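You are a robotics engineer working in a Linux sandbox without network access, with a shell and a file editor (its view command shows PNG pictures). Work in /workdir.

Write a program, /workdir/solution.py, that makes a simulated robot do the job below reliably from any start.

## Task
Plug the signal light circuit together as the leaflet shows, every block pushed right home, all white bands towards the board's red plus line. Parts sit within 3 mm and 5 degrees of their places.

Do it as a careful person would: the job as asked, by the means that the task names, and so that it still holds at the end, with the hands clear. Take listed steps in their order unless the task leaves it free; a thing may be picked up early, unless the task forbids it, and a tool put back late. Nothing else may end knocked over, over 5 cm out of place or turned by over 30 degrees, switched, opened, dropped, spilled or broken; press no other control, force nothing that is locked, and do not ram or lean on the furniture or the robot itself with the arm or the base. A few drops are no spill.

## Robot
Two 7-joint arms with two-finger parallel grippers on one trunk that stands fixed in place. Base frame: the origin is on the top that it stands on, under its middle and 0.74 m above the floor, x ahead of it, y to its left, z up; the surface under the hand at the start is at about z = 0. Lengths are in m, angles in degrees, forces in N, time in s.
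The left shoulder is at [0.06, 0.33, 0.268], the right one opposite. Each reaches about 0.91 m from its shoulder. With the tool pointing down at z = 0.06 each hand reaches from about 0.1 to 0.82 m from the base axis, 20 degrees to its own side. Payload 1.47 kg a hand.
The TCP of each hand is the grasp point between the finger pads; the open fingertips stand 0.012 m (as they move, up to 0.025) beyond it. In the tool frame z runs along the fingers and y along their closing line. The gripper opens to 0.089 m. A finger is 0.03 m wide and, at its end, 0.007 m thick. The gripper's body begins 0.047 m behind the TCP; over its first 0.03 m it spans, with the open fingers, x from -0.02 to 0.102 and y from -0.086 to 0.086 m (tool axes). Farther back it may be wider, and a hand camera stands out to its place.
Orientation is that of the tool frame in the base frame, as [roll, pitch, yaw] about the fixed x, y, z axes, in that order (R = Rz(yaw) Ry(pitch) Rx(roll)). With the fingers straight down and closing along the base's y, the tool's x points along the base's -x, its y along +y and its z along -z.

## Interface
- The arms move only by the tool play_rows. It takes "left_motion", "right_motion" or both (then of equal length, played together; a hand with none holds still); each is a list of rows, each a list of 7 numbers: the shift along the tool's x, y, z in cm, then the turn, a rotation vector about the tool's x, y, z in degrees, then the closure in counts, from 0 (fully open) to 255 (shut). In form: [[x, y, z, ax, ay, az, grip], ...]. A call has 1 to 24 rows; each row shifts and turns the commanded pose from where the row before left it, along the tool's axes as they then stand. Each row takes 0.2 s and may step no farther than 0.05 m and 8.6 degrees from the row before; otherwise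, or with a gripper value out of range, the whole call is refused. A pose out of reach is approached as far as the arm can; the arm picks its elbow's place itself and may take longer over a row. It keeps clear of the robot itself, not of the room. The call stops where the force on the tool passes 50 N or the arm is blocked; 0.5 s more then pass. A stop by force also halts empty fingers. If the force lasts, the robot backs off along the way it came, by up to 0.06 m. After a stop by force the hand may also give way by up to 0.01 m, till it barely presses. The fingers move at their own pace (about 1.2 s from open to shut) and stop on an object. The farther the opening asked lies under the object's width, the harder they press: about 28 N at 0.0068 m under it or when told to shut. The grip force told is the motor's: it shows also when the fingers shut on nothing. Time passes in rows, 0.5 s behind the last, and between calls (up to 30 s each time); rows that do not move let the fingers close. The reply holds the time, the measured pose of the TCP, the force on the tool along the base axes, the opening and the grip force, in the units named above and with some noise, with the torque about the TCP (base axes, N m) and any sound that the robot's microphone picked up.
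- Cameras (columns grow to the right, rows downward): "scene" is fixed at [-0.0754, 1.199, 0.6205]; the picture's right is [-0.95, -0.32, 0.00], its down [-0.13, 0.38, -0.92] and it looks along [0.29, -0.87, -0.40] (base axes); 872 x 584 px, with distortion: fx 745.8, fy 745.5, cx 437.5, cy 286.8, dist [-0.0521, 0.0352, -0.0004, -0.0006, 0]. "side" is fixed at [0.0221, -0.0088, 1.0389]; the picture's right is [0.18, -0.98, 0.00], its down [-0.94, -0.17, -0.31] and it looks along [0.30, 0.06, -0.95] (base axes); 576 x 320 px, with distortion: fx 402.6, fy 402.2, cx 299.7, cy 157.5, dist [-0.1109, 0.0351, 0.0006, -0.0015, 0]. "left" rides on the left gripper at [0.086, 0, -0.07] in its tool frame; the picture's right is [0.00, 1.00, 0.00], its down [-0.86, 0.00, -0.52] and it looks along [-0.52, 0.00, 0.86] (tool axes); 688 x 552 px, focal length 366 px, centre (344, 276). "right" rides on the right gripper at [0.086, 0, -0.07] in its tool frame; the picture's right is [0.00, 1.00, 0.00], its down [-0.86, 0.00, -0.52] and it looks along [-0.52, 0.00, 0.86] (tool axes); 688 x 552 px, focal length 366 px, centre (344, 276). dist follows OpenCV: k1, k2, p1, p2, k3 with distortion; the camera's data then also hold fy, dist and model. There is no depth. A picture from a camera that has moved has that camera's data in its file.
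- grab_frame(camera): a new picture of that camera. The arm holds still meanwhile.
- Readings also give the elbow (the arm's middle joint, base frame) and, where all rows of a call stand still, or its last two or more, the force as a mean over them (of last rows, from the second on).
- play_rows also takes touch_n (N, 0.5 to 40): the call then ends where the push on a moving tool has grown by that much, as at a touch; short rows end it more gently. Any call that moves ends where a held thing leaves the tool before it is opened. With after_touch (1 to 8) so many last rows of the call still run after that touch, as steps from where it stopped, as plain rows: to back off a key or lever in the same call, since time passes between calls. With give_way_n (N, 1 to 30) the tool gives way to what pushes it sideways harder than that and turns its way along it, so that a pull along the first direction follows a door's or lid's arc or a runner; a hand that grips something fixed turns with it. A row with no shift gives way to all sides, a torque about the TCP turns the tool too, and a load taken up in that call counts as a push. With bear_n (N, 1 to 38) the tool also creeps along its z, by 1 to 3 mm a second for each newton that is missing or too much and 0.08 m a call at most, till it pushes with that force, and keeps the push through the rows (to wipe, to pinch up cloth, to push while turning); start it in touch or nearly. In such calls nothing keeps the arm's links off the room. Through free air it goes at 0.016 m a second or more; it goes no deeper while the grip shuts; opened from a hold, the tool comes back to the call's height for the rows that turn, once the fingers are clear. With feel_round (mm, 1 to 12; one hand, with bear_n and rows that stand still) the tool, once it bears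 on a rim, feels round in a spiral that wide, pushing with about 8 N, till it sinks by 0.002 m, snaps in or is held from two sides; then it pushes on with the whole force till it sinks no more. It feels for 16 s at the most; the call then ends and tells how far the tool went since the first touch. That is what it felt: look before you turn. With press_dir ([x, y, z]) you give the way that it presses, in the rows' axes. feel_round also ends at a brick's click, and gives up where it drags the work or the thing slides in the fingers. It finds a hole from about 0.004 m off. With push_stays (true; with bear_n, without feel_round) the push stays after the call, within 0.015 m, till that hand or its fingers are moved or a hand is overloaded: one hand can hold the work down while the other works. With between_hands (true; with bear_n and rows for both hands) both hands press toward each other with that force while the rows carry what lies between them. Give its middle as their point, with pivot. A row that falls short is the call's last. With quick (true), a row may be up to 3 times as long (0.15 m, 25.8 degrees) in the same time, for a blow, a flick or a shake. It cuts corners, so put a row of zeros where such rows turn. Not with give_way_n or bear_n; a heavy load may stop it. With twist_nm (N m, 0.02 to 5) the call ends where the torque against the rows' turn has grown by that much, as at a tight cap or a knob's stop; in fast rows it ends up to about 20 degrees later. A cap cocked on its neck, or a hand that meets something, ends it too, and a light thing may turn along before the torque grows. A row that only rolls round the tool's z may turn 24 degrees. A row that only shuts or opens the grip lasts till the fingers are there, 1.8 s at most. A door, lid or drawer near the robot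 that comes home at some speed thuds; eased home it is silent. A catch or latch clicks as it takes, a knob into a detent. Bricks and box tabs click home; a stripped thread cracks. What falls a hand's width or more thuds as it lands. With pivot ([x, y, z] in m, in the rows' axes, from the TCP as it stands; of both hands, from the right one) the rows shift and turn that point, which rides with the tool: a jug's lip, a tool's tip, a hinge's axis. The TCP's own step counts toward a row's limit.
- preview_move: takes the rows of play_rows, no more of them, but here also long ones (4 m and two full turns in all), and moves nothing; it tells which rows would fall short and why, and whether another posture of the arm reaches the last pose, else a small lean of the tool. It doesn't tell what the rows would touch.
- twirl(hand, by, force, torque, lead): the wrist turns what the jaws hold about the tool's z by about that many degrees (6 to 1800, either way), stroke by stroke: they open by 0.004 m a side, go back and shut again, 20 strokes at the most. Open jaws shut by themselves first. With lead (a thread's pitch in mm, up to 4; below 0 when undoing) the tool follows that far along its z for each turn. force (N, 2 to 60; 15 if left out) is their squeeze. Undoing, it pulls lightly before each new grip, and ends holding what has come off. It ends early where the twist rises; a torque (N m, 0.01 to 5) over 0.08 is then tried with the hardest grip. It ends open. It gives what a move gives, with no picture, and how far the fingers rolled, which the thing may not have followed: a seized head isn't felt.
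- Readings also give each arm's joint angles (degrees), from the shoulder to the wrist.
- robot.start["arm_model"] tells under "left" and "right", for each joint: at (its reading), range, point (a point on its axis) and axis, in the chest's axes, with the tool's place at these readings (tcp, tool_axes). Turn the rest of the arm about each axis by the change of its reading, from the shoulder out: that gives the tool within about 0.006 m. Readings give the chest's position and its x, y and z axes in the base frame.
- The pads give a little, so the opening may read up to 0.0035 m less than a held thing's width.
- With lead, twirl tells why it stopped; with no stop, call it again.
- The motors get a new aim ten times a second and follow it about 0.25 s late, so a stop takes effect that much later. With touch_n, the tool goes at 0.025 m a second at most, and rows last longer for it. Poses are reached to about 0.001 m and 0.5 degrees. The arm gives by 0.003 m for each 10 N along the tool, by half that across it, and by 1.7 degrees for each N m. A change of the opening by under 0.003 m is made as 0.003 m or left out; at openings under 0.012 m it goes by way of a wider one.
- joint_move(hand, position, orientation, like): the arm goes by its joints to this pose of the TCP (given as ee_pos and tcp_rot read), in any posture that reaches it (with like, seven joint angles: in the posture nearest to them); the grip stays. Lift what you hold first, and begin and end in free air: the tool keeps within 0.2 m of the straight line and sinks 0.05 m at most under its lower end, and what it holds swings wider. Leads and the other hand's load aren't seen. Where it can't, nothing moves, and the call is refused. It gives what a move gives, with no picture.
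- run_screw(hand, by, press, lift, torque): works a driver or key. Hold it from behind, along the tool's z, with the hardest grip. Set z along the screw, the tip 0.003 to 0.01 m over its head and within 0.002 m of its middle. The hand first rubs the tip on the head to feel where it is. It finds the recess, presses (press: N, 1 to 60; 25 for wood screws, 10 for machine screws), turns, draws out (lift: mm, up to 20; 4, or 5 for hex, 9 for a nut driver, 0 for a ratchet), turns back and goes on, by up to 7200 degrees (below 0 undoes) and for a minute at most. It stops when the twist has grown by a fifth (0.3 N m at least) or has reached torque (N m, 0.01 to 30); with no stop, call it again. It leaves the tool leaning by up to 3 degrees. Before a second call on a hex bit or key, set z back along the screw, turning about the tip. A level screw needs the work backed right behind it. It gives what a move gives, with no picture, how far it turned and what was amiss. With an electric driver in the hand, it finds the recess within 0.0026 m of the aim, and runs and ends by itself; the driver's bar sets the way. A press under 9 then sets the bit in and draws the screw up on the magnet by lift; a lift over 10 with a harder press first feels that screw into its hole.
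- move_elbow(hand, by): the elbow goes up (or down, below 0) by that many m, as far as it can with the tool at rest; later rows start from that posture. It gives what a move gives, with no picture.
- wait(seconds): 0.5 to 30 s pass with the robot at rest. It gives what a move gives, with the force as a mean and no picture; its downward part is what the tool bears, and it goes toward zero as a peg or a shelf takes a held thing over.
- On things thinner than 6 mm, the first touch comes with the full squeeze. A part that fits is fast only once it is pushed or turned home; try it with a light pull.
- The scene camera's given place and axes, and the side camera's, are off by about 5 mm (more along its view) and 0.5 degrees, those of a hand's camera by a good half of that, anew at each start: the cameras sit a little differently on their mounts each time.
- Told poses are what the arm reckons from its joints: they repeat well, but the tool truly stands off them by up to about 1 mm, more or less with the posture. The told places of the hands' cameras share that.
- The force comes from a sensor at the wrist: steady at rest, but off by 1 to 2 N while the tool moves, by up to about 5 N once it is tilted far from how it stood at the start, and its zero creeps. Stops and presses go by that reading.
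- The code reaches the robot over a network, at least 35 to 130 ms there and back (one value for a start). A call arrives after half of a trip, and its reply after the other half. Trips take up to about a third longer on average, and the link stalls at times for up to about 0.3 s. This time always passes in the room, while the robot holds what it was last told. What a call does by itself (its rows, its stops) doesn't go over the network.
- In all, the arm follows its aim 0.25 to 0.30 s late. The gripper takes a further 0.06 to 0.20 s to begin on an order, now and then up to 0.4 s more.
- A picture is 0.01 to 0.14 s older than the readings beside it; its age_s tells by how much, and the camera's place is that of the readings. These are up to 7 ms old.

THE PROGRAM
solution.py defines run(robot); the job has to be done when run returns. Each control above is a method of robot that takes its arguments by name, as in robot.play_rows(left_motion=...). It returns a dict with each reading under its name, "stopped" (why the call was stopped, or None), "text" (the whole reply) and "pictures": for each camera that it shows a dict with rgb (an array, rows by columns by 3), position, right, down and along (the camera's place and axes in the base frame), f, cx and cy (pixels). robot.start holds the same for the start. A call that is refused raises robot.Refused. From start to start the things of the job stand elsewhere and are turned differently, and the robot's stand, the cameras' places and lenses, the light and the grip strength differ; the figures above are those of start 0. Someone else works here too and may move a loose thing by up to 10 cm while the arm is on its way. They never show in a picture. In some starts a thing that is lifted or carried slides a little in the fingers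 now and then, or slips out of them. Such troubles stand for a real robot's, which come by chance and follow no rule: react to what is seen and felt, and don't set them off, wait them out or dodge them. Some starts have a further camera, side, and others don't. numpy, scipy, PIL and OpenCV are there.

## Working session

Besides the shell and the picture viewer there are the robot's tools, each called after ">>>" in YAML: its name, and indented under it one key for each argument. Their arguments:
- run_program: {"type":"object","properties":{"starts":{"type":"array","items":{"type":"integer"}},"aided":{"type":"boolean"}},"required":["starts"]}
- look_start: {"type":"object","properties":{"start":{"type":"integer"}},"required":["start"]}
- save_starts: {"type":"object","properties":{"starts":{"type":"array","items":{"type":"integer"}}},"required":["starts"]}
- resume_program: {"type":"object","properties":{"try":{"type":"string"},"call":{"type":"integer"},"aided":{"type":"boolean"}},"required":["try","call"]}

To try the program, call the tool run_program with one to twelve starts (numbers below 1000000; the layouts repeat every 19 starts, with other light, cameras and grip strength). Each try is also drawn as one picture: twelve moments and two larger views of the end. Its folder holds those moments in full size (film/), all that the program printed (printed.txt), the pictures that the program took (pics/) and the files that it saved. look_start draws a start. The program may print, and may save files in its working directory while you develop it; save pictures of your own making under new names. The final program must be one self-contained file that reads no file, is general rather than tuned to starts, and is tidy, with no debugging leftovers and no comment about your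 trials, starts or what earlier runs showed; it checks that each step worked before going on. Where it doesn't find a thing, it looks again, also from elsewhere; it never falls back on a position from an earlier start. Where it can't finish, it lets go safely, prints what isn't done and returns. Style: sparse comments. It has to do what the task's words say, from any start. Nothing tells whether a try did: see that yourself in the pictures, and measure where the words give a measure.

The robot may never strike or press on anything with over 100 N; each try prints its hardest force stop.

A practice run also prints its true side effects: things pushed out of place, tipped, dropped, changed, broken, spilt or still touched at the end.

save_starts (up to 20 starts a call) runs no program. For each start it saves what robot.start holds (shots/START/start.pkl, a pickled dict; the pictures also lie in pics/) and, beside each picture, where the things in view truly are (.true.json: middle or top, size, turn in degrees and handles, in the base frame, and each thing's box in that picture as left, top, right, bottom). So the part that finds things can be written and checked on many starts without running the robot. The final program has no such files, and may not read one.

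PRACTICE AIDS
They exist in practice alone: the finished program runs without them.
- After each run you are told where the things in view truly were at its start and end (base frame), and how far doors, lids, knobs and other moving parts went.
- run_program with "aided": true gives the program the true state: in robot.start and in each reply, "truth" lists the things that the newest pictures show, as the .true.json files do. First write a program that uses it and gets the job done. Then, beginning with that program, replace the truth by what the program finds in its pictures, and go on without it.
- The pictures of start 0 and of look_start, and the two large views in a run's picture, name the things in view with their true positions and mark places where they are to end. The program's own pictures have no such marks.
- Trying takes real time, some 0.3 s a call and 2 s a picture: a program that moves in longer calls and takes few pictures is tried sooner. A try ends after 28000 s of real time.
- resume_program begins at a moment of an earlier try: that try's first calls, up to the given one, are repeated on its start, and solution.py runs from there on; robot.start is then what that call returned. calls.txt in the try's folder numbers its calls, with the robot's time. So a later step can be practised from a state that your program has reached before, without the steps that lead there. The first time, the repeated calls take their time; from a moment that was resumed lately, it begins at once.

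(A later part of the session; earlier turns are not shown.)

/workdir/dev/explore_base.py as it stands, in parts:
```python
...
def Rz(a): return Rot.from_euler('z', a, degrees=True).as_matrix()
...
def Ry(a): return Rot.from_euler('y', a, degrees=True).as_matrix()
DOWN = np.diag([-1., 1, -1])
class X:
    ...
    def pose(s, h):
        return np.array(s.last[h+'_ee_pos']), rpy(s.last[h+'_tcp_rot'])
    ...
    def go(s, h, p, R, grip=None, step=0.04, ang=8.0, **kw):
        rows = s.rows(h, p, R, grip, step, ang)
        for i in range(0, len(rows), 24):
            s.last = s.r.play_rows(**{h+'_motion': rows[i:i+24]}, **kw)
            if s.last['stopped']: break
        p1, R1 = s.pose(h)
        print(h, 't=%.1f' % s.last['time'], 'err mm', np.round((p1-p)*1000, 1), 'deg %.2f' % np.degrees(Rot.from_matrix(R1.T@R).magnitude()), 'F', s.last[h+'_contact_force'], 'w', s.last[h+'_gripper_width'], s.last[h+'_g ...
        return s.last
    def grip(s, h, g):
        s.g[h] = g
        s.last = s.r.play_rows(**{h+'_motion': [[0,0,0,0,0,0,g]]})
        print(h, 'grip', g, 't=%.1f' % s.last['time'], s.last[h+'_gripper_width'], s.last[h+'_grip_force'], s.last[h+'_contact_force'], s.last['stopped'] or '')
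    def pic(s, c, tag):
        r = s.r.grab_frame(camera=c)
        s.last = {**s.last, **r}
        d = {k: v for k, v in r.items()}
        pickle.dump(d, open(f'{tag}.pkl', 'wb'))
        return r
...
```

```bash
cd /workdir; ls -R runs/002_start0 | head -60; head -c 2500 runs/002_start0/printed.txt; cat runs/002_start0/calls.txt | cut -c1-200; python3 -c "
import pickle
d=pickle.load(open('runs/002_start0/leaf1.pkl','rb'))
print(d['taken'], d['text'], {k:v for k,v in d['pictures']['left'].items() if k!='rgb'})"
```

```text
runs/002_start0:
board1.pkl
calls.txt
film
film.png
leaf1.pkl
leaf2.pkl
pics
printed.txt
rackL.pkl
rackR.pkl
redb.pkl
solution.py
yellow.pkl

runs/002_start0/film:
00_0s.png
01_5s.png
02_5s.png
03_11s.png
04_11s.png
05_18s.png
06_18s.png
07_23s.png
08_23s.png
09_29s.png
10_29s.png
11_29s.png

runs/002_start0/pics:
000_left.json
000_left.png
000_right.json
000_right.png
000_scene.json
000_scene.png
000_side.json
000_side.png
004_left.json
004_left.png
006_left.json
006_left.png
008_left.json
008_left.png
012_left.json
012_left.png
014_left.json
014_left.png
016_right.json
016_right.png
020_right.json
020_right.png
/workdir/runs/002_start0 ['.link', 'solution.py', 'printed.txt', 'pics'] True
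['Refused', 'start']
[{'name': 'plug-in board', 'centre': [0.365, 0.12, 0.014], 'size': [0.27, 0.2, 0.028], 'yaw': -94.0, 'tilt': 0, 'foot_top_z': [0.0, 0.028]}, {'name': 'battery block', 'centre': [0.261, -0.17, 0.047], 'size': [0.021, 0.036, 0.079], 'yaw': -89.0, 'tilt': 0, 'foot_top_z': [0.007, 0.086]}, {'name': 'fuse block', 'centre': [0.335, 0.397, 0.029], 'size': [0.021, 0.036, 0.044], 'yaw': -90.0, 'tilt': 0, 'foot_top_z': [0.007, 0.051]}, {'name': 'link block', 'centre': [0.358, -0.22, 0.011], 'size': [0.021, 0.036, 0.045], 'yaw': 110.0, 'tilt': 90, 'foot_top_z': [0.0, 0.021]}, {'name': 'green button block', 'centre': [0.277, 0.397, 0.029], 'size': [0.021, 0.036, 0.044], 'yaw': -90.0, 'tilt': 0, 'foot_top_z': [0.007, 0.051]}, {'name': 'resistor block', 'centre': [0.393, 0.333, 0.029], 'size': [0.021, 0.036, 0.044], 'yaw': -90.0, 'tilt': 0, 'foot_top_z': [0.007, 0.051]}, {'name': 'green light block', 'centre': [0.376, -0.104, 0.033], 'size': [0.021, 0.036, 0.051], 'yaw': -89.0, 'tilt': 0, 'foot_top_z': [0.007, 0.058]}, {'name': 'red button block', 'centre': [0.45, -0.186, 0.011], 'size': [0.021, 0.036, 0.044], 'yaw': -55.0, 'tilt': 90, 'foot_top_z': [0.0, 0.021]}, {'name': 'resistor block', 'centre': [0.23, -0.041, 0.011], 'size': [0.021, 0.036, 0.044], 'yaw': -129.0, 'tilt': 90, 'foot_top_z': [0.0, 0.021]}, {'name': 'red light block', 'centre': [0.212, 0.338, 0.011], 'size': [0.021, 0.036, 0.051], 'yaw': -117.0, 'tilt': 90, 'foot_top_z': [0.0, 0.021]}, {'name': 'yellow button block', 'centre': [0.318, -0.105, 0.029], 'size': [0.021, 0.036, 0.044], 'yaw': -89.0, 'tilt': 0, 'foot_top_z': [0.007, 0.051]}, {'name': 'resistor block', 'centre': [0.335, 0.333, 0.029], 'size': [0.021, 0.036, 0.044], 'yaw': -90.0, 'tilt': 0, 'foot_top_z': [0.007, 0.051]}, {'name': 'yellow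 light block', 'centre': [0.483, 0.402, 0.011], 'size': [0.021, 0.036, 0.051], 'yaw': -27.0, 'tilt': 90, 'foot_top_z': [0.0, 0.021]}, {'name': 'black block rack', 'centre': [0.335, 0.365, 0.011], 'size': [0.128, 0.184, 0.022], 'yaw': -90.0, 'tilt': 0, 'foot_top_z': [0.0, 0.022]}, {'name': 'signal circuit leaflet', 'centre': [0.598, 0.066, 0.133], 'size': [0.42, 0.193, 0.265], 'yaw': -92.0, 'tilt': 0, 'foot_top_z': [0.0, 0.265]}, {'name': 'blue block rack', 'centre': [0.318, -0.137, 0.011], 'size': [0.128, 0.184, 0.022], 'yaw': -89.0, 'tilt': 0, 'foot_top_z': [0.0, 0.022]}]
right t=2.8 err mm [ 0.   0.5 -0.1] deg 01 2.8 s play_rows
2 5.0 s play_rows
3 5.1 s grab_frame
4 6.2 s play_rows
5 6.2 s grab_frame
6 8.3 s play_rows
7 8.4 s grab_frame
8 10.5 s play_rows
9 12.0 s play_rows
10 12.0 s grab_frame
11 13.7 s play_rows
12 13.8 s grab_frame
13 15.4 s play_rows
14 15.5 s grab_frame
15 17.7 s play_rows
16 19.5 s play_rows
17 19.6 s grab_frame
18 20.8 s play_rows
19 22.0 s play_rows
20 23.2 s play_rows
21 24.5 s play_rows
22 25.7 s play_rows
23 27.3 s play_rows
24 28.7 s play_rows
 taken {'position': array([0.2931, 0.1188, 0.2275]), 'right': array([-4.e-04,  1.e+00,  5.e-03]), 'down': array([ 0.5593, -0.0039,  0.829 ]), 'along': array([ 0.829 ,  0.003 , -0.5593]), 'f': 365.5, 'cx': 344.0, 'cy': 276.0, 'age_s': 0.02}
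```

```bash
cd /workdir; cat > dev/mont.py <<'E'
import sys,cv2,numpy as np
# usage: mont.py out cols scale file[:r][:x0,y0,x1,y1] ...
out,cols,sc=sys.argv[1],int(sys.argv[2]),float(sys.argv[3])
ims=[]
for a in sys.argv[4:]:
    p=a.split(':'); im=cv2.imread(p[0])
    for o in p[1:]:
        if o=='r': im=cv2.rotate(im,cv2.ROTATE_180)
        else:
            x0,y0,x1,y1=map(int,o.split(',')); im=im[y0:y1,x0:x1]
    ims.append(cv2.resize(im,None,fx=sc,fy=sc,interpolation=cv2.INTER_CUBIC if sc>1 else cv2.INTER_AREA))
h=max(i.shape[0] for i in ims); w=max(i.shape[1] for i in ims)
rows=(len(ims)+cols-1)//cols
M=np.zeros((h*rows,w*cols,3),np.uint8)
for k,i in enumerate(ims): M[(k//cols)*h:(k//cols)*h+i.shape[0],(k%cols)*w:(k%cols)*w+i.shape[1]]=i
cv2.imwrite(out,M)
E
P=runs/002_start0/pics; python3 dev/mont.py /tmp/m.png 3 1 $P/006_left.png:r $P/008_left.png:r $P/012_left.png:r $P/014_left.png:r $P/016_right.png:r $P/020_right.png:r; python3 dev/mont.py /tmp/m2.png 1 2.5 $P/006_left.png:r:200,30,688,400
```

```text
(no output)
```

View /tmp/m.png

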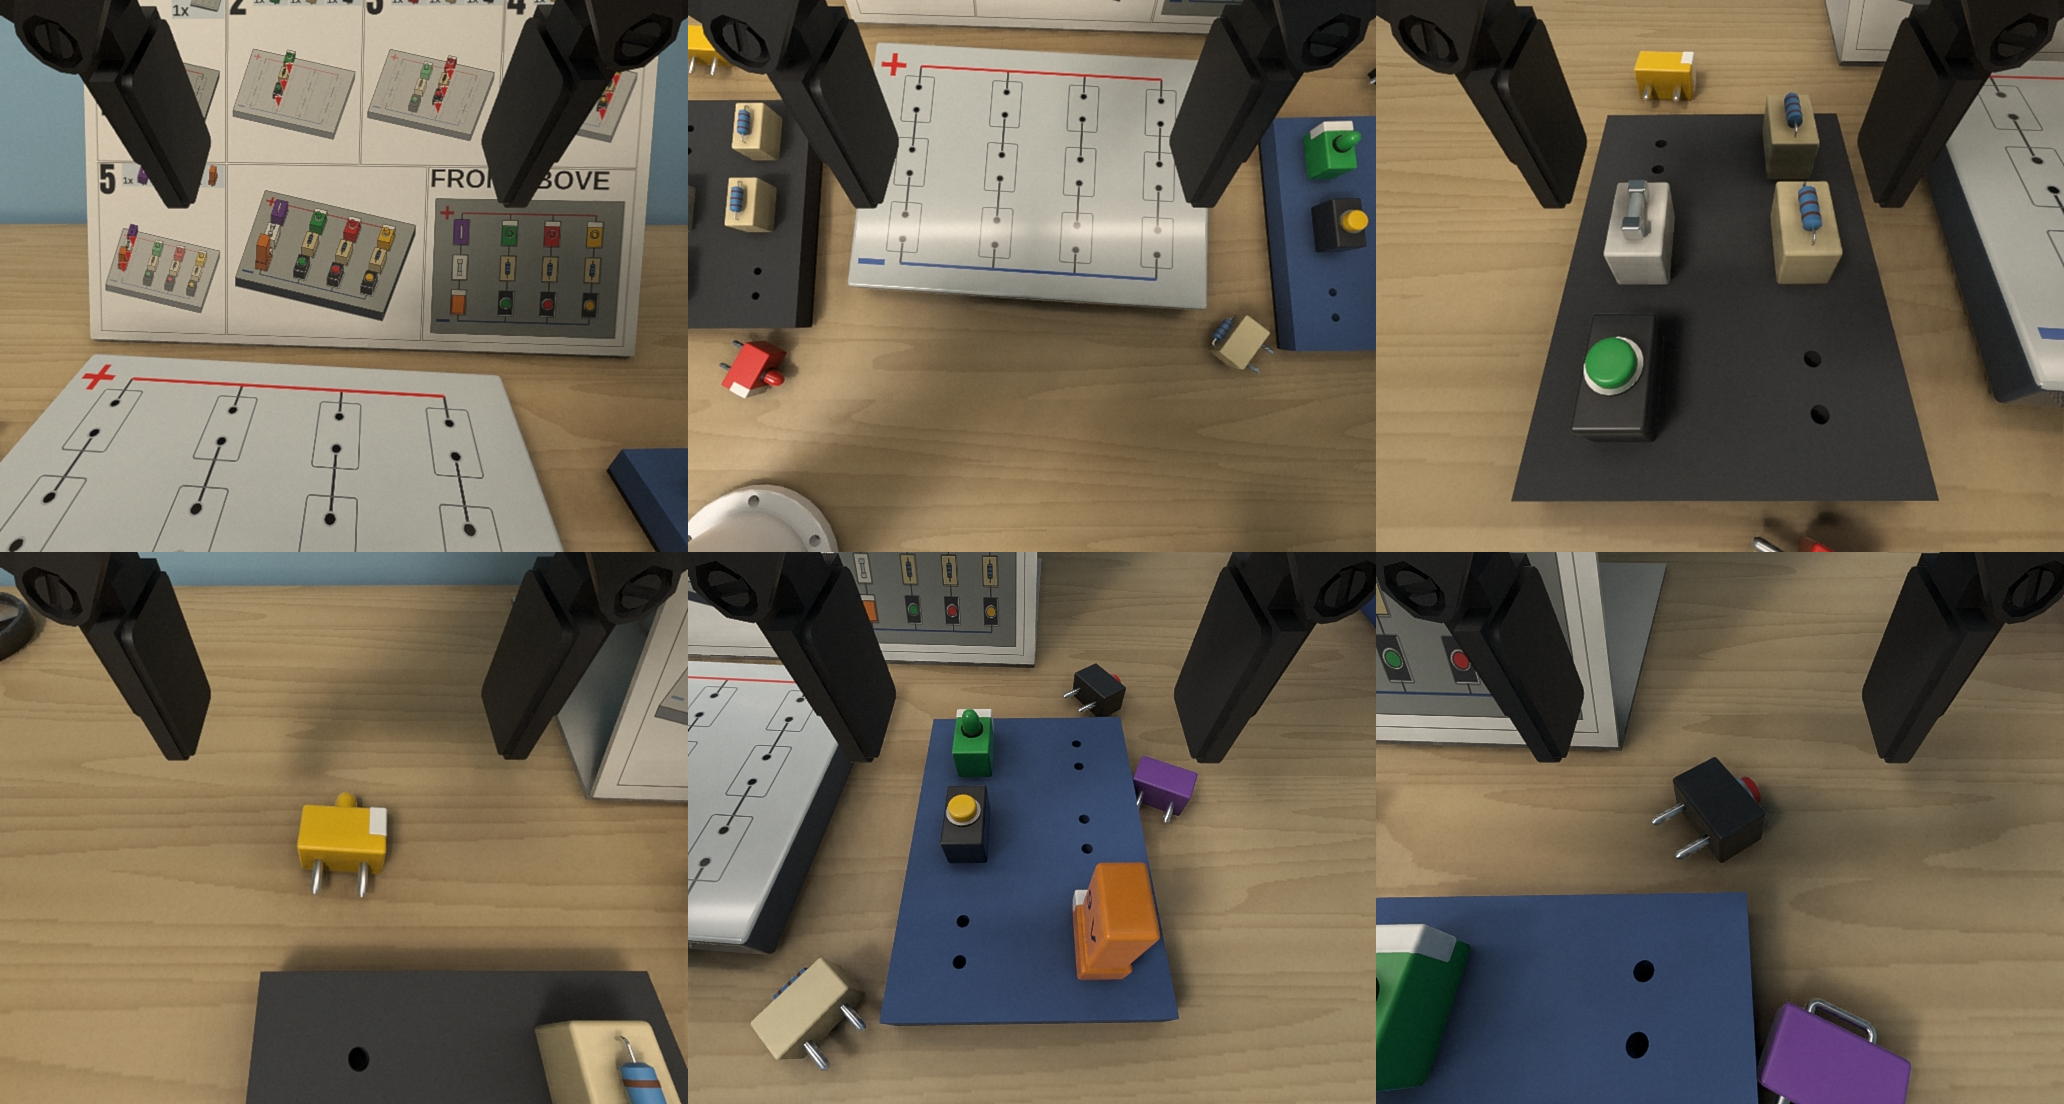

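View /tmp/m2.png

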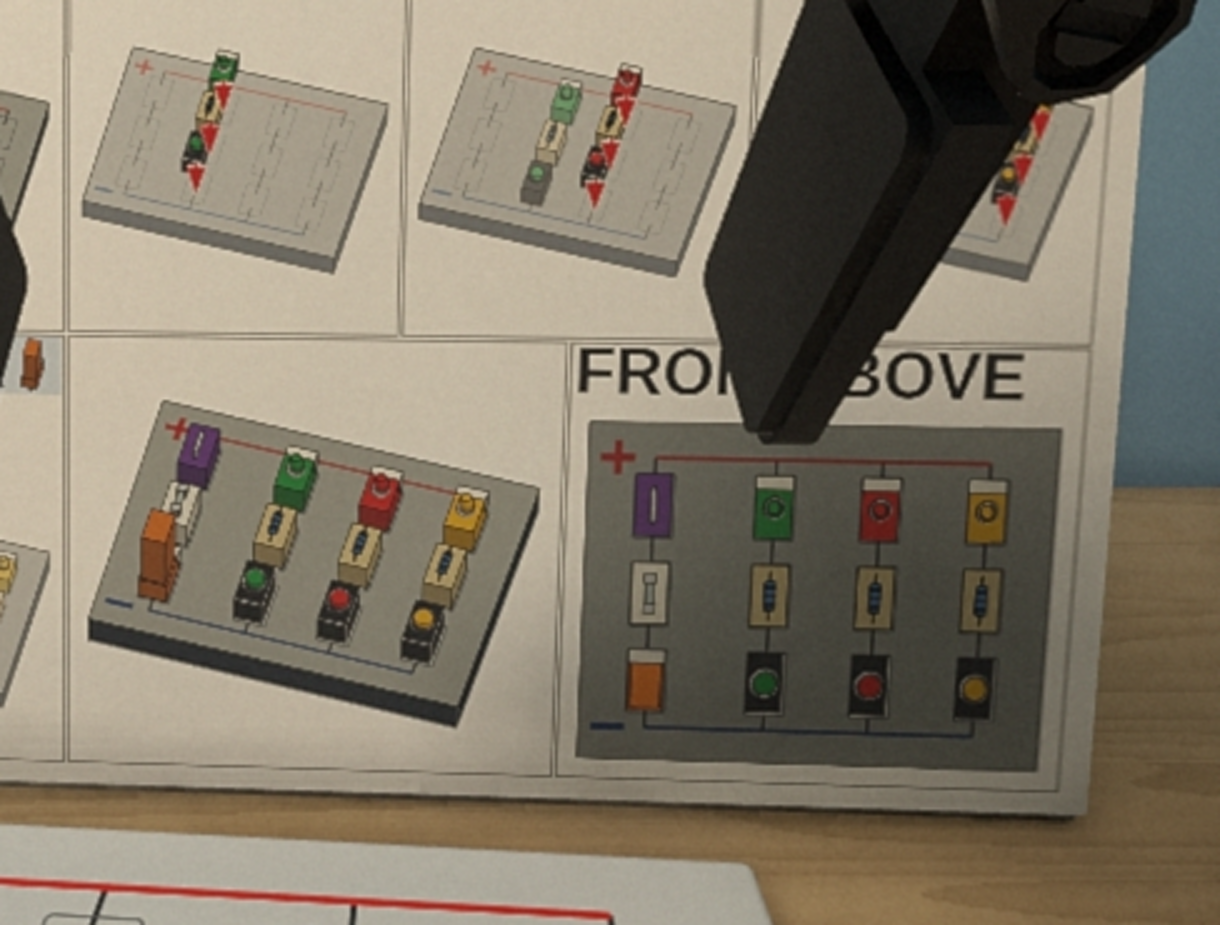

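```bash
cd /workdir; sed -n '5,200p' runs/002_start0/printed.txt | grep -n -i -E "short|reach|limit" | cut -c1-200; cat >> dev/explore_base.py <<'E'

CAM_P = np.array([0.086, 0, -0.07])
CAM_R = np.array([[0, 1, 0], [-0.8557, 0, -0.5175], [-0.5175, 0, 0.8557]]).T

class Chain:
    def __init__(s, start, h):
        m = start['arm_model'][h]; c = np.array(start['chest position'])
        s.q0 = np.radians(m['at']); s.lim = np.radians(m['range'])
        s.pt = np.array(m['point']) + c; s.ax = np.array(m['axis']); s.ax /= np.linalg.norm(s.ax, axis=1)[:, None]
        s.p = np.array(m['tcp']) + c; s.R = Rot.from_matrix(np.array(m['tool_axes']).T).as_matrix()
    def fk(s, q):
        R = np.eye(3); t = np.zeros(3); P = []; A = []
        for i in range(7):
            P.append(R @ s.pt[i] + t); A.append(R @ s.ax[i])
            Ri = Rot.from_rotvec(s.ax[i] * (q[i] - s.q0[i])).as_matrix()
            t = t + R @ (s.pt[i] - Ri @ s.pt[i]); R = R @ Ri
        return R @ s.p + t, R @ s.R, np.array(P), np.array(A)
    def ik(s, p, R, q):
        q = np.array(q, float)
        for it in range(100):
            p1, R1, P, A = s.fk(q)
            e = np.r_[p - p1, 0.3 * Rot.from_matrix(R @ R1.T).as_rotvec()]
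            if np.linalg.norm(e) < 1e-5: return q
            J = np.r_[np.cross(A, p1 - P).T, 0.3 * A.T]
            d = J.T @ np.linalg.solve(J @ J.T + 1e-4 * np.eye(6), e)
            q = np.clip(q + d * min(1, 0.3 / np.abs(d).max()), s.lim[:, 0] + .1, s.lim[:, 1] - .1)
        return None
    def best(s, p, R, n=30):
        rng = np.random.default_rng(0); out = []
        az = math.atan2(p[1] - s.pt[0][1], p[0] - s.pt[0][0]) * s.ax[0][2]
        for k in range(n):
            q = np.array([az, 0, 0, 2.2, 0, 1, rng.uniform(-2.8, 2.8)]) + rng.normal(size=7) * 0.5 * (k > 5)
            q = s.ik(np.array(p), R, q)
            if q is not None: out.append(q)
        if not out: return None
        return min(out, key=lambda q: q[2] ** 2 + 0.3 * q[4] ** 2 + 0.1 * q[6] ** 2)

def jm(x, h, p, R, q=None):
    c = Chain(x.r.start, h)
    if q is None: q = c.best(np.array(p), R)
    if q is None: print('no ik', h, p); return
    try:
        x.last = x.r.joint_move(hand=h, position=[float(v) for v in p], orientation=[float(v) for v in Rot.from_matrix(R).as_euler('xyz', degrees=True)], like=[float(v) for v in np.degrees(q)])
    except x.r.Refused as e:
        print('refused', h, p, np.round(np.degrees(q)), e); return
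    p1, R1 = x.pose(h)
    pf = c.fk(np.radians(x.last[h + '_joint angles']))[0]
    print('jm', h, 't=%.1f' % x.last['time'], 'err', np.round((p1 - p) * 1000, 1), 'fkerr', np.round((pf - p1) * 1000, 1), 'like', np.round(np.degrees(q)), 'got', x.last[h + '_joint angles'], x.last['stopped'] or '')
    return x.last

def campose(c, at, right):
    c = np.array(c, float); al = np.array(at) - c; al /= np.linalg.norm(al)
    r = np.array(right, float); r -= al * (r @ al); r /= np.linalg.norm(r)
    R = np.c_[r, np.cross(al, r), al] @ CAM_R.T
    R = Rot.from_matrix(R).as_matrix()
    return c - R @ CAM_P, R
E
cat > dev/e2.py <<'E'
def run(robot):
    x = X(robot)
    jm(x,'right',[0.3,-0.3,0.3],DOWN)
    print(x.last['text'])
    jm(x,'left',[0.33,0.12,0.16],Rz(0)@DOWN)
    p,R=campose([0.33,-0.14,0.23],[0.33,0.12,0.23],[1,0,0])
    print(p,R)
    jm(x,'right',p,R)
    x.pic('right','g_side')
    x.grip('left',165)
    x.pic('right','g_side2')
    jm(x,'left',[0.33,0.12,0.16],Rz(90)@DOWN)
    x.pic('right','g_front2')
    x.grip('left',0)
    x.pic('right','g_front')
    jm(x,'left',[0.33,0.12,0.16],Rz(-90)@DOWN)
    x.pic('right','g_back')
    x.grip('left',120)
    x.pic('right','g_back2')
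    x.grip('left',255)
    x.pic('right','g_back3')
    x.grip('left',0)
    jm(x,'right',[0.25,-0.35,0.3],DOWN)
    p,R=campose([0.12,0.05,0.4],[0.1,0.0,0.0],[0,-1,0])
    jm(x,'left',[0.3,0.2,0.3],Rz(180)@DOWN)
    p,R=campose([0.33,0.0,0.3],[0.05,0.0,0.1],[0,-1,0])
    jm(x,'left',p,R)
    x.pic('left','pole1')
    p,R=campose([0.25,0.2,0.25],[0.05,0.0,0.1],[1,-1,0])
    jm(x,'left',p,R)
    x.pic('left','pole2')
    p,R=campose([0.4,-0.05,0.25],[0.06,-0.33,0.2],[1,-1,0])
    jm(x,'left',p,R)
    x.pic('left','base1')
E
cat dev/explore_base.py dev/e2.py > solution.py
```

```text
(no output)
```

>>> run_program:
  starts: [0]
  aided: true

```text
start 0: the program ran to its end; ended at 35 s after 25 calls; force stops 1, the hardest at 50 N; side effects: none; picture: runs/003_start0/film.png
truly, at the start (base frame, m): plug-in board middle [0.365, 0.12, 0.014], turned -94.0 degrees; battery block middle [0.261, -0.17, 0.047], turned -89.0 degrees; fuse block middle [0.335, 0.397, 0.029], turned -90.0 degrees; link block middle [0.358, -0.22, 0.011], turned 110.0 degrees; green button block middle [0.277, 0.397, 0.029], turned -90.0 degrees; resistor block middle [0.393, 0.333, 0.029], turned -90.0 degrees; green light block middle [0.376, -0.104, 0.033], turned -89.0 degrees; red button block middle [0.45, -0.186, 0.011], turned -55.0 degrees; resistor block middle [0.23, -0.041, 0.011], turned -129.0 degrees; red light block middle [0.212, 0.338, 0.011], turned -117.0 degrees; yellow button block middle [0.318, -0.105, 0.029], turned -89.0 degrees; resistor block middle [0.335, 0.333, 0.029], turned -90.0 degrees; yellow light block middle [0.483, 0.402, 0.011], turned -27.0 degrees; black block rack middle [0.335, 0.365, 0.011], turned -90.0 degrees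; signal circuit leaflet middle [0.598, 0.066, 0.133], turned -92.0 degrees; blue block rack middle [0.318, -0.137, 0.011], turned -89.0 degrees
truly, at the end (base frame, m): plug-in board middle [0.365, 0.12, 0.014], turned -94.0 degrees; battery block middle [0.261, -0.17, 0.047], turned -89.0 degrees; fuse block middle [0.335, 0.397, 0.029], turned -90.0 degrees; link block middle [0.358, -0.22, 0.011], turned 110.0 degrees; green button block middle [0.277, 0.397, 0.029], turned -90.0 degrees; resistor block middle [0.393, 0.333, 0.029], turned -90.0 degrees; green light block middle [0.376, -0.104, 0.033], turned -89.0 degrees; red button block middle [0.45, -0.186, 0.011], turned -55.0 degrees; resistor block middle [0.23, -0.041, 0.011], turned -129.0 degrees; red light block middle [0.212, 0.338, 0.011], turned -117.0 degrees; yellow button block middle [0.318, -0.105, 0.029], turned -89.0 degrees; resistor block middle [0.335, 0.333, 0.029], turned -90.0 degrees; yellow light block middle [0.483, 0.402, 0.011], turned -27.0 degrees; signal circuit leaflet middle [0.598, 0.066, 0.133], turned -92.0 degrees; blue block rack middle [0.318, -0.137, 0.011], turned -89.0 degrees; black block rack middle [0.335, 0.365, 0.011], turned -90.0 degrees
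ow: [0.0189, 0.204, 0.535]
right_ee_pos: [0.4419, -0.0884, 0.3498]
right_tcp_rot: [-176.9, 2.2, 179.5]
right_contact_force: [-0.2, 0.1, -0.5]
right_torque: [-0.02, -0.03, -0.01]
right_gripper_width: 0.0887
right_grip_force: 0.0
right_joint angles: [22.3, -5.4, 11.3, 102.9, -2.8, 82.2, -145.6]
right_elbow: [0.078, -0.3111, 0.5649]
the right wrist leant on something, up to 29 N
chest position: [0.0, 0.0002, 0.2683]
chest axes: [[1.0, -0.0001, 0.0], [0.0001, 1.0, 0.0], [0.0, 0.0, 1.0]]
stops so far: 1, the hardest at 50 N
stopped (right hand): the force on the tool passed its limit at 50 N (the readings are from after the stop); the commanded pose is now the measured one
jm left t=8.2 err [0.  0.3 0.1] fkerr [-0.2 -0.1  0.2] like [  39.  -20.   -1.  149.   -0.   51. -142.] got [36.8, -19.7, 1.0, 148.6, 0.6, 51.1, -142.4] 
[ 0.33       -0.0355975   0.19263534] [[-1.66533454e-16  1.00000000e+00 -2.77555756e-16]
 [-5.17492564e-01  1.66533454e-16  8.55687704e-01]
 [ 8.55687704e-01  2.77555756e-16  5.17492564e-01]]
refused right [ 0.33       -0.0355975   0.19263534] [-16.  74.  31. 132. -96. -89. -20.] it found no way there; nothing moved
left grip 165 t=10.4 0.0311 0.1 [0.2, 0.1, 0.1] 
jm left t=13.2 err [ 0.1  0.1 -0.2] fkerr [-0.3  0.   0.4] like [ 42. -20.  -4. 149.  -2.  51. -51.] got [40.2, -19.6, -2.2, 148.5, -1.1, 51.2, -51.2] 
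left grip 0 t=14.9 0.0887 0.1 [0.1, 0.0, 0.1] 
jm left t=19.5 err [ 0.1  0.1 -0.1] fkerr [-0.6  0.3 -0.1] like [ 34. -20.   4. 149.   2.  51. 127.] got [30.2, -19.8, 7.5, 148.6, 3.4, 51.2, 125.0] 
left grip 120 t=21.0 0.0468 0.0 [0.0, 0.0, 0.1] 
left grip 255 t=22.7 0.0 22.3 [0.1, 0.1, 0.1] 
left grip 0 t=24.8 0.0887 0.1 [0.1, 0.2, 0.1] 
jm right t=26.2 err [187.3 250.4  50.3] fkerr [-0.2  0.3  0.6] like [-94. -89.  31. 143.  36. 121. 107.] got [21.6, -6.7, 10.9, 104.0, -2.3, 83.1, -140.6] stopped (right hand): the arm was blocked; the commanded pose is now the measured one
jm left t=29.0 err [-0.2 -0.2 -0.4] fkerr [-0.   0.1  0.4] like [ 27. -41.   1. 140.   1.  81.  28.] got [26.0, -41.2, 1.9, 140.1, 1.1, 81.1, 27.4] 
jm left t=31.4 err [-0.  -0.1 -0.2] fkerr [0.  0.2 0.4] like [ 53. -10.  -1. 121.  18.  84.  48.] got [53.9, -10.3, -1.7, 121.1, 17.9, 84.1, 47.8] 
jm left t=34.0 err [ 0.4 -0.   0.5] fkerr [0.  0.3 0.1] like [ 27. -50.   4. 158.  33.  82.  67.] got [26.1, -49.5, 4.5, 158.0, 33.1, 82.7, 66.1] 
refused left [ 0.31692899 -0.11893975  0.27534795] [ 33.  12.   7. 105.  50.  81.  63.] it found no way there; nothing moved
```

```bash
cd /workdir; head -3 runs/003_start0/printed.txt | cut -c1-300; ls runs/003_start0/film runs/003_start0/pics | tr '\n' ' '; P=runs/003_start0; python3 dev/mont.py /tmp/m.png 2 1 $P/film/01_*.png $P/film/02_*.png $(ls $P/pics/0*_left.png | tail -3)
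```

```text
jm right t=1.4 err [141.9 211.6  49.8] fkerr [0.1 0.  0.6] like [  31.  -50.  -15.  143.  -12.   86. -159.] got [22.3, -5.4, 11.3, 102.9, -2.8, 82.2, -145.6] stopped (right hand): the force on the tool passed its limit at 50 N (the readings are from after the stop); the commanded pose is now the mea
time: 1.4
left_ee_pos: [0.4034, 0.3902, 0.2944]
runs/003_start0/film: 00_0s.png 01_8s.png 02_8s.png 03_13s.png 04_13s.png 05_19s.png 06_19s.png 07_25s.png 08_25s.png 09_31s.png 10_31s.png 11_35s.png  runs/003_start0/pics: 000_left.json 000_left.png 000_right.json 000_right.png 000_scene.json 000_scene.png 000_side.json 000_side.png 005_right.json 005_right.png 007_right.json 007_right.png 010_right.json 010_right.png 012_right.json 012_right.png 015_right.json 015_right.png 017_right.json 017_right.png 019_right.json 019_right.png 026_left.json 026_left.png 028_left.json 028_left.png 030_left.json 030_left.png 
```

View /tmp/m.png

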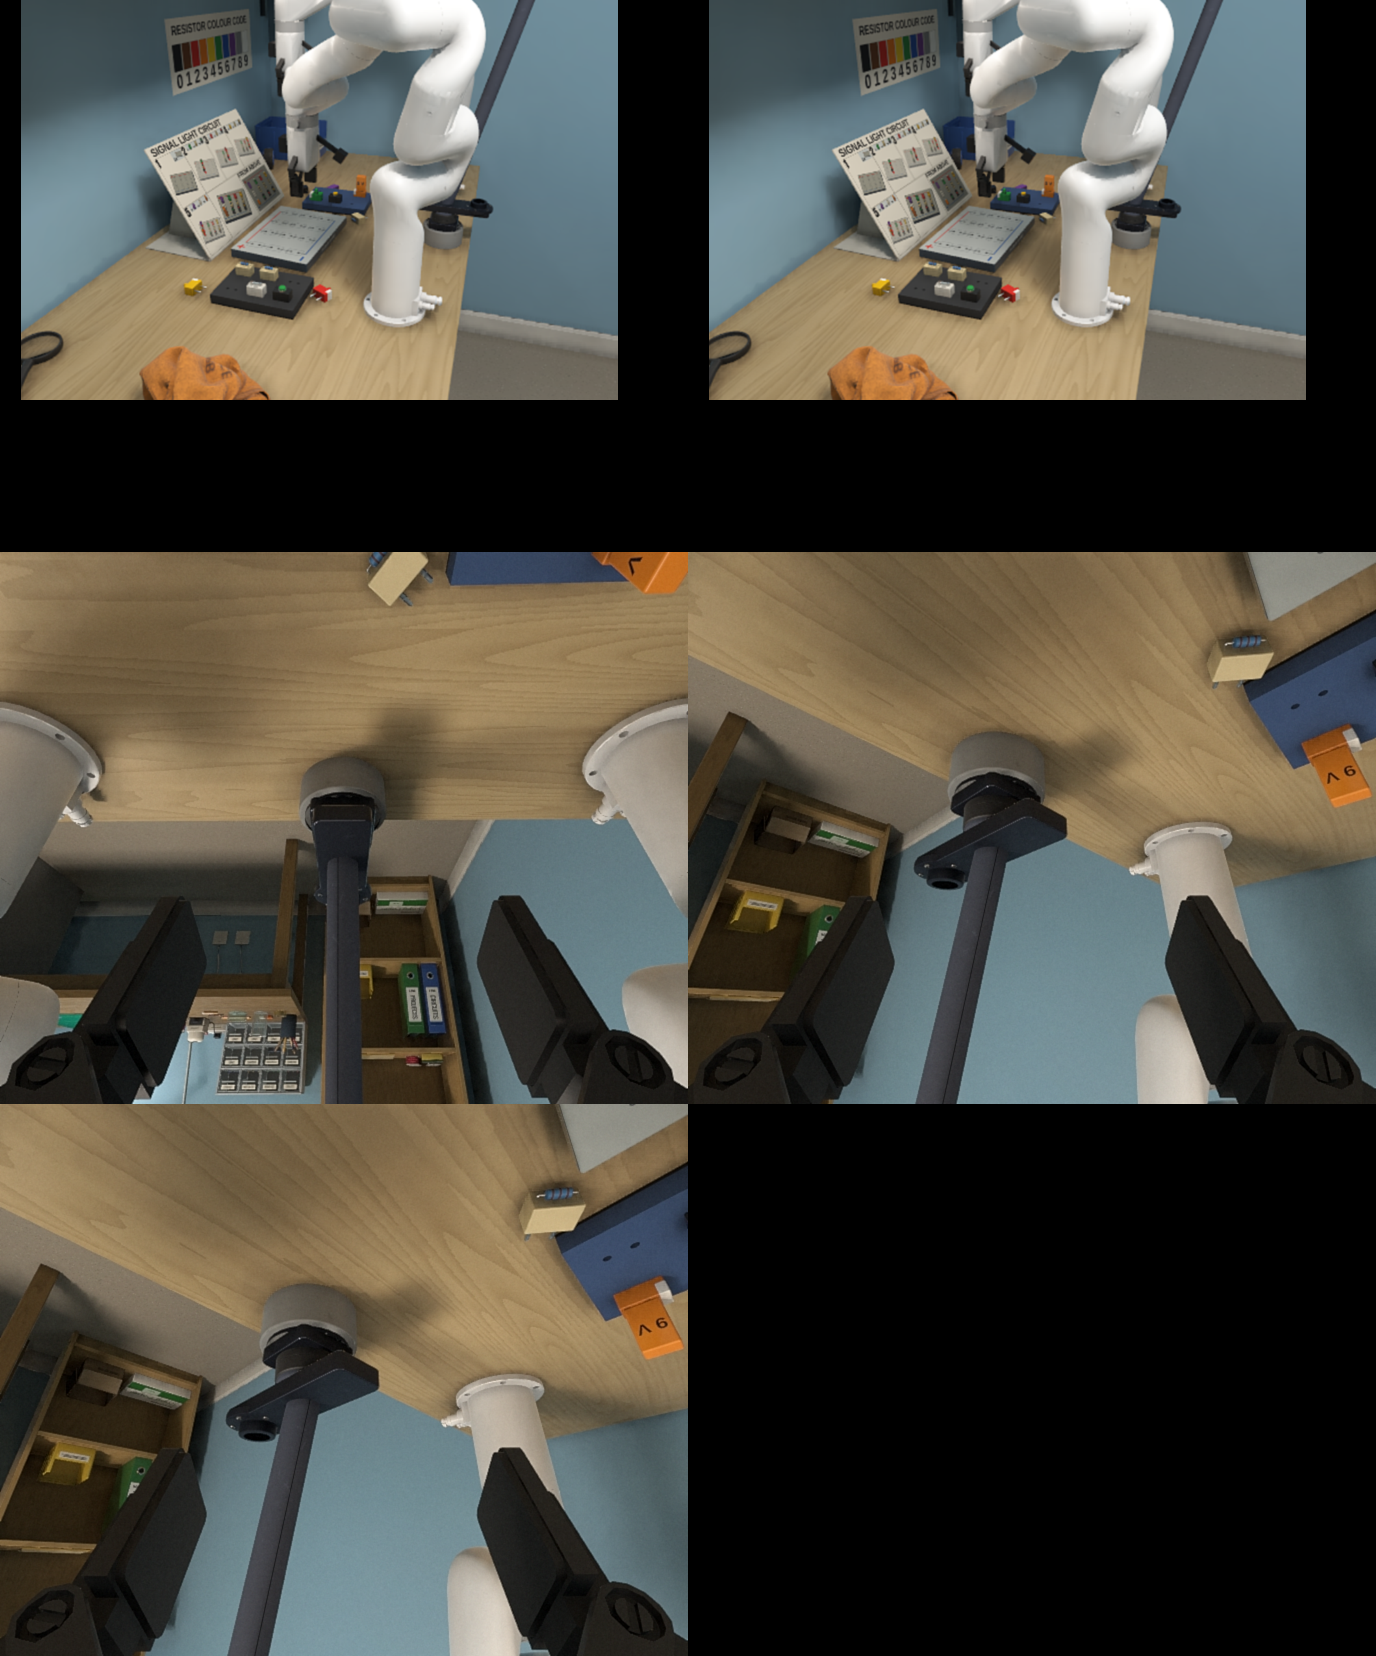

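```bash
cd /workdir; cat > dev/e3.py <<'E'
def run(robot):
    x = X(robot)
    x.go('right',[0.40,-0.1,0.2],DOWN)
    x.go('left',[0.33,0.35,0.2],DOWN)
    x.go('right',[0.40,-0.2,0.25],Rz(20)@DOWN)
    x.go('right',[0.42,-0.25,0.36],Rz(20)@Ry(-80)@DOWN)
    x.pic('right','up1')
    x.go('right',[0.40,-0.2,0.30],Rz(40)@Ry(-80)@DOWN)
    x.pic('right','up2')
    x.go('right',[0.33,-0.2,0.16],Rz(40)@DOWN)
    x.go('left',[0.33,0.25,0.16],DOWN)
    p,R=campose([0.33,-0.01,0.23],[0.33,0.25,0.23],[1,0,0])
    R=Rz(90)@Ry(-58.8)@DOWN
    x.go('right',[0.33,-0.05,0.16],Rz(90)@DOWN)
    x.go('right',np.array([0.33,-0.03,0.23])-R@CAM_P,R)
    x.pic('right','g_side')
    x.grip('left',165)
    x.pic('right','g_side2')
    x.go('left',[0.33,0.25,0.16],Rz(-90)@DOWN)
    x.pic('right','g_front2')
    x.grip('left',0)
    x.pic('right','g_front')
    x.go('left',[0.33,0.25,0.16],Rz(-180)@DOWN)
    x.go('left',[0.33,0.25,0.16],Rz(-270)@DOWN)
    x.pic('right','g_back')
    x.grip('left',120)
    x.pic('right','g_back2')
    x.grip('left',255)
    x.pic('right','g_back3')
E
cat dev/explore_base.py dev/e3.py > solution.py
```

```text
(no output)
```

>>> run_program:
  starts: [0]

```text
start 0: the program ran to its end; ended at 34 s after 25 calls; force stops 0; side effects: none; picture: runs/004_start0/film.png
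truly, at the start (base frame, m): plug-in board middle [0.365, 0.12, 0.014], turned -94.0 degrees; battery block middle [0.261, -0.17, 0.047], turned -89.0 degrees; fuse block middle [0.335, 0.397, 0.029], turned -90.0 degrees; link block middle [0.358, -0.22, 0.011], turned 110.0 degrees; green button block middle [0.277, 0.397, 0.029], turned -90.0 degrees; resistor block middle [0.393, 0.333, 0.029], turned -90.0 degrees; green light block middle [0.376, -0.104, 0.033], turned -89.0 degrees; red button block middle [0.45, -0.186, 0.011], turned -55.0 degrees; resistor block middle [0.23, -0.041, 0.011], turned -129.0 degrees; red light block middle [0.212, 0.338, 0.011], turned -117.0 degrees; yellow button block middle [0.318, -0.105, 0.029], turned -89.0 degrees; resistor block middle [0.335, 0.333, 0.029], turned -90.0 degrees; yellow light block middle [0.483, 0.402, 0.011], turned -27.0 degrees; black block rack middle [0.335, 0.365, 0.011], turned -90.0 degrees; signal circuit leaflet middle [0.598, 0.066, 0.133], turned -92.0 degrees; blue block rack middle [0.318, -0.137, 0.011], turned -89.0 degrees
truly, at the end (base frame, m): plug-in board middle [0.365, 0.12, 0.014], turned -94.0 degrees; battery block middle [0.261, -0.17, 0.047], turned -89.0 degrees; fuse block middle [0.335, 0.397, 0.029], turned -90.0 degrees; link block middle [0.358, -0.22, 0.011], turned 110.0 degrees; green button block middle [0.277, 0.397, 0.029], turned -90.0 degrees; resistor block middle [0.393, 0.333, 0.029], turned -90.0 degrees; green light block middle [0.376, -0.104, 0.033], turned -89.0 degrees; red button block middle [0.45, -0.186, 0.011], turned -55.0 degrees; resistor block middle [0.23, -0.041, 0.011], turned -129.0 degrees; red light block middle [0.212,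 0.338, 0.011], turned -117.0 degrees; yellow button block middle [0.318, -0.105, 0.029], turned -89.0 degrees; resistor block middle [0.335, 0.333, 0.029], turned -90.0 degrees; yellow light block middle [0.483, 0.402, 0.011], turned -27.0 degrees; black block rack middle [0.335, 0.365, 0.011], turned -90.0 degrees; signal circuit leaflet middle [0.598, 0.066, 0.133], turned -92.0 degrees; blue block rack middle [0.318, -0.137, 0.011], turned -89.0 degrees
right t=1.6 err mm [-0.1  0.   1.2] deg 0.14 F [0.0, -0.5, -0.3] w 0.0887 0.0 q [22.6, -9.7, 11.1, 131.9, 2.2, 57.5, -147.7]  
left t=3.0 err mm [-0.4  0.4 -0.3] deg 0.00 F [-0.1, 0.0, 0.0] w 0.0887 0.0 q [-47.3, -50.1, 37.0, 154.1, 29.0, 72.0, 148.7]  
right t=4.3 err mm [-0.6  0.1  0.3] deg 0.44 F [-0.1, -0.5, -0.3] w 0.0887 0.0 q [33.5, -21.9, -11.3, 134.5, -4.3, 67.0, -175.6]  
right t=6.9 err mm [ 0.   0.4 -0.3] deg 0.69 F [-1.0, 0.2, 0.8] w 0.0887 0.1 q [-1.8, -45.2, -13.6, 177.1, -51.3, -37.1, -152.5]  
right t=8.2 err mm [-0.2 -0.2  1.1] deg 0.11 F [-1.3, 0.4, 1.0] w 0.0887 0.1 q [0.0, -16.4, -18.3, 174.9, -63.4, -65.5, -163.9]  
right t=11.9 err mm [ 0.9  0.6 -1.6] deg 0.32 F [0.1, -0.1, 0.1] w 0.0887 0.1 q [-77.2, -37.0, 79.7, 131.6, -138.1, -63.2, -61.8]  
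left t=13.2 err mm [-0.5 -0.2 -0.7] deg 0.14 F [0.1, 0.3, 0.3] w 0.0887 0.0 q [-37.6, -52.1, 50.7, 156.0, 40.6, 69.0, 162.2]  
right t=15.2 err mm [-0.3  0.5  0.7] deg 0.35 F [-0.2, 0.2, -0.4] w 0.0887 0.2 q [-80.4, -38.0, 103.8, 109.6, -139.4, -66.5, -82.3]  
right t=17.4 err mm [ 1.  -0.5  0.3] deg 0.38 F [-0.6, 0.7, 0.5] w 0.0887 0.1 q [-90.9, -12.6, 114.7, 131.5, -89.0, -59.9, -128.4]  
left grip 165 t=19.1 0.0311 0.0 [0.2, 0.1, 0.2] 
left t=22.2 err mm [1.1 0.  0.2] deg 0.22 F [0.2, -0.1, 0.1] w 0.0311 0.0 q [-19.8, -40.1, 35.3, 157.4, 25.7, 60.0, 85.0]  
left grip 0 t=24.1 0.0887 0.1 [0.2, -0.1, 0.1] 
left t=27.3 err mm [-0.2 -0.1  0.4] deg 0.37 F [0.2, 0.3, 0.0] w 0.0887 0.0 q [-1.1, -35.5, 17.5, 158.8, 12.3, 55.8, 6.1]  
left t=30.3 err mm [-0.6  0.   0.9] deg 0.54 F [0.1, 0.2, -0.1] w 0.0887 0.1 q [17.7, -34.0, -0.9, 158.9, -1.1, 55.0, -72.1]  
left grip 120 t=31.8 0.0468 0.1 [-0.1, 0.2, 0.0] 
left grip 255 t=33.5 0.0 23.0 [0.2, 0.2, 0.0]
```

```bash
cd /workdir; cat > dev/grid.py <<'E'
import pickle,cv2,numpy as np,sys
def load(f):
    d=pickle.load(open(f,'rb')); return list(d['pictures'].values())[0]
def proj(p,X):
    d=np.asarray(X,float)-p['position']; z=d@p['along']
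    return np.stack([p['cx']+p['f']*(d@p['right'])/z,p['cy']+p['f']*(d@p['down'])/z],-1)
def ray(p,u,v): return p['along']+p['right']*(u-p['cx'])/p['f']+p['down']*(v-p['cy'])/p['f']
def ortho(p,o,a,b,w,h,res):
    U,V=np.meshgrid(np.arange(w)*res,np.arange(h)*res)
    uv=proj(p,np.array(o)+U[...,None]*np.array(a)+V[...,None]*np.array(b)).astype(np.float32)
    return cv2.remap(p['rgb'][...,::-1].copy(),uv[...,0],uv[...,1],cv2.INTER_CUBIC)
E
python3 - <<'E'
import sys; sys.path.insert(0,'dev')
from grid import *
ims=[]
for t in ['g_side','g_front','g_front2','g_back2']:
    p=load(f'runs/004_start0/{t}.pkl')
    im=ortho(p,[0.33-0.12,0.25,0.16+0.26],[1,0,0],[0,0,-1],480,600,0.0005)
    im=(255*(im/255.)**0.6).astype(np.uint8)
    for k in range(0,480,40): cv2.line(im,(k,0),(k,600),(0,0,255) if k==240 else (0,160,0),1); cv2.putText(im,str((k-240)//2),(k,595),0,0.35,(0,0,255))
    for k in range(0,600,40): cv2.line(im,(0,k),(480,k),(0,0,255) if k==520 else (0,160,0),1); cv2.putText(im,str((520-k)//2),(0,k),0,0.35,(0,0,255))
    ims.append(im)
cv2.imwrite('/tmp/m.png',np.hstack(ims))
a=[load(f'runs/004_start0/{t}.pkl') for t in('up1','up2')]
cv2.imwrite('/tmp/m2.png',np.hstack([p['rgb'][::-1,::-1,::-1] for p in a]))
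for p in a: print({k:v for k,v in p.items() if k!='rgb'})
E
```

```text
{'position': array([ 0.3407, -0.279 ,  0.2874]), 'right': array([-0.3359,  0.9419, -0.0072]), 'down': array([-0.3382, -0.1135,  0.9343]), 'along': array([0.8791, 0.3163, 0.3567]), 'f': 365.5, 'cx': 344.0, 'cy': 276.0, 'age_s': 0.031}
{'position': array([ 0.3358, -0.2543,  0.2282]), 'right': array([-6.407e-01,  7.678e-01, -1.000e-04]), 'down': array([-0.2801, -0.2337,  0.931 ]), 'along': array([0.7148, 0.5966, 0.3649]), 'f': 365.5, 'cx': 344.0, 'cy': 276.0, 'age_s': 0.021}
```

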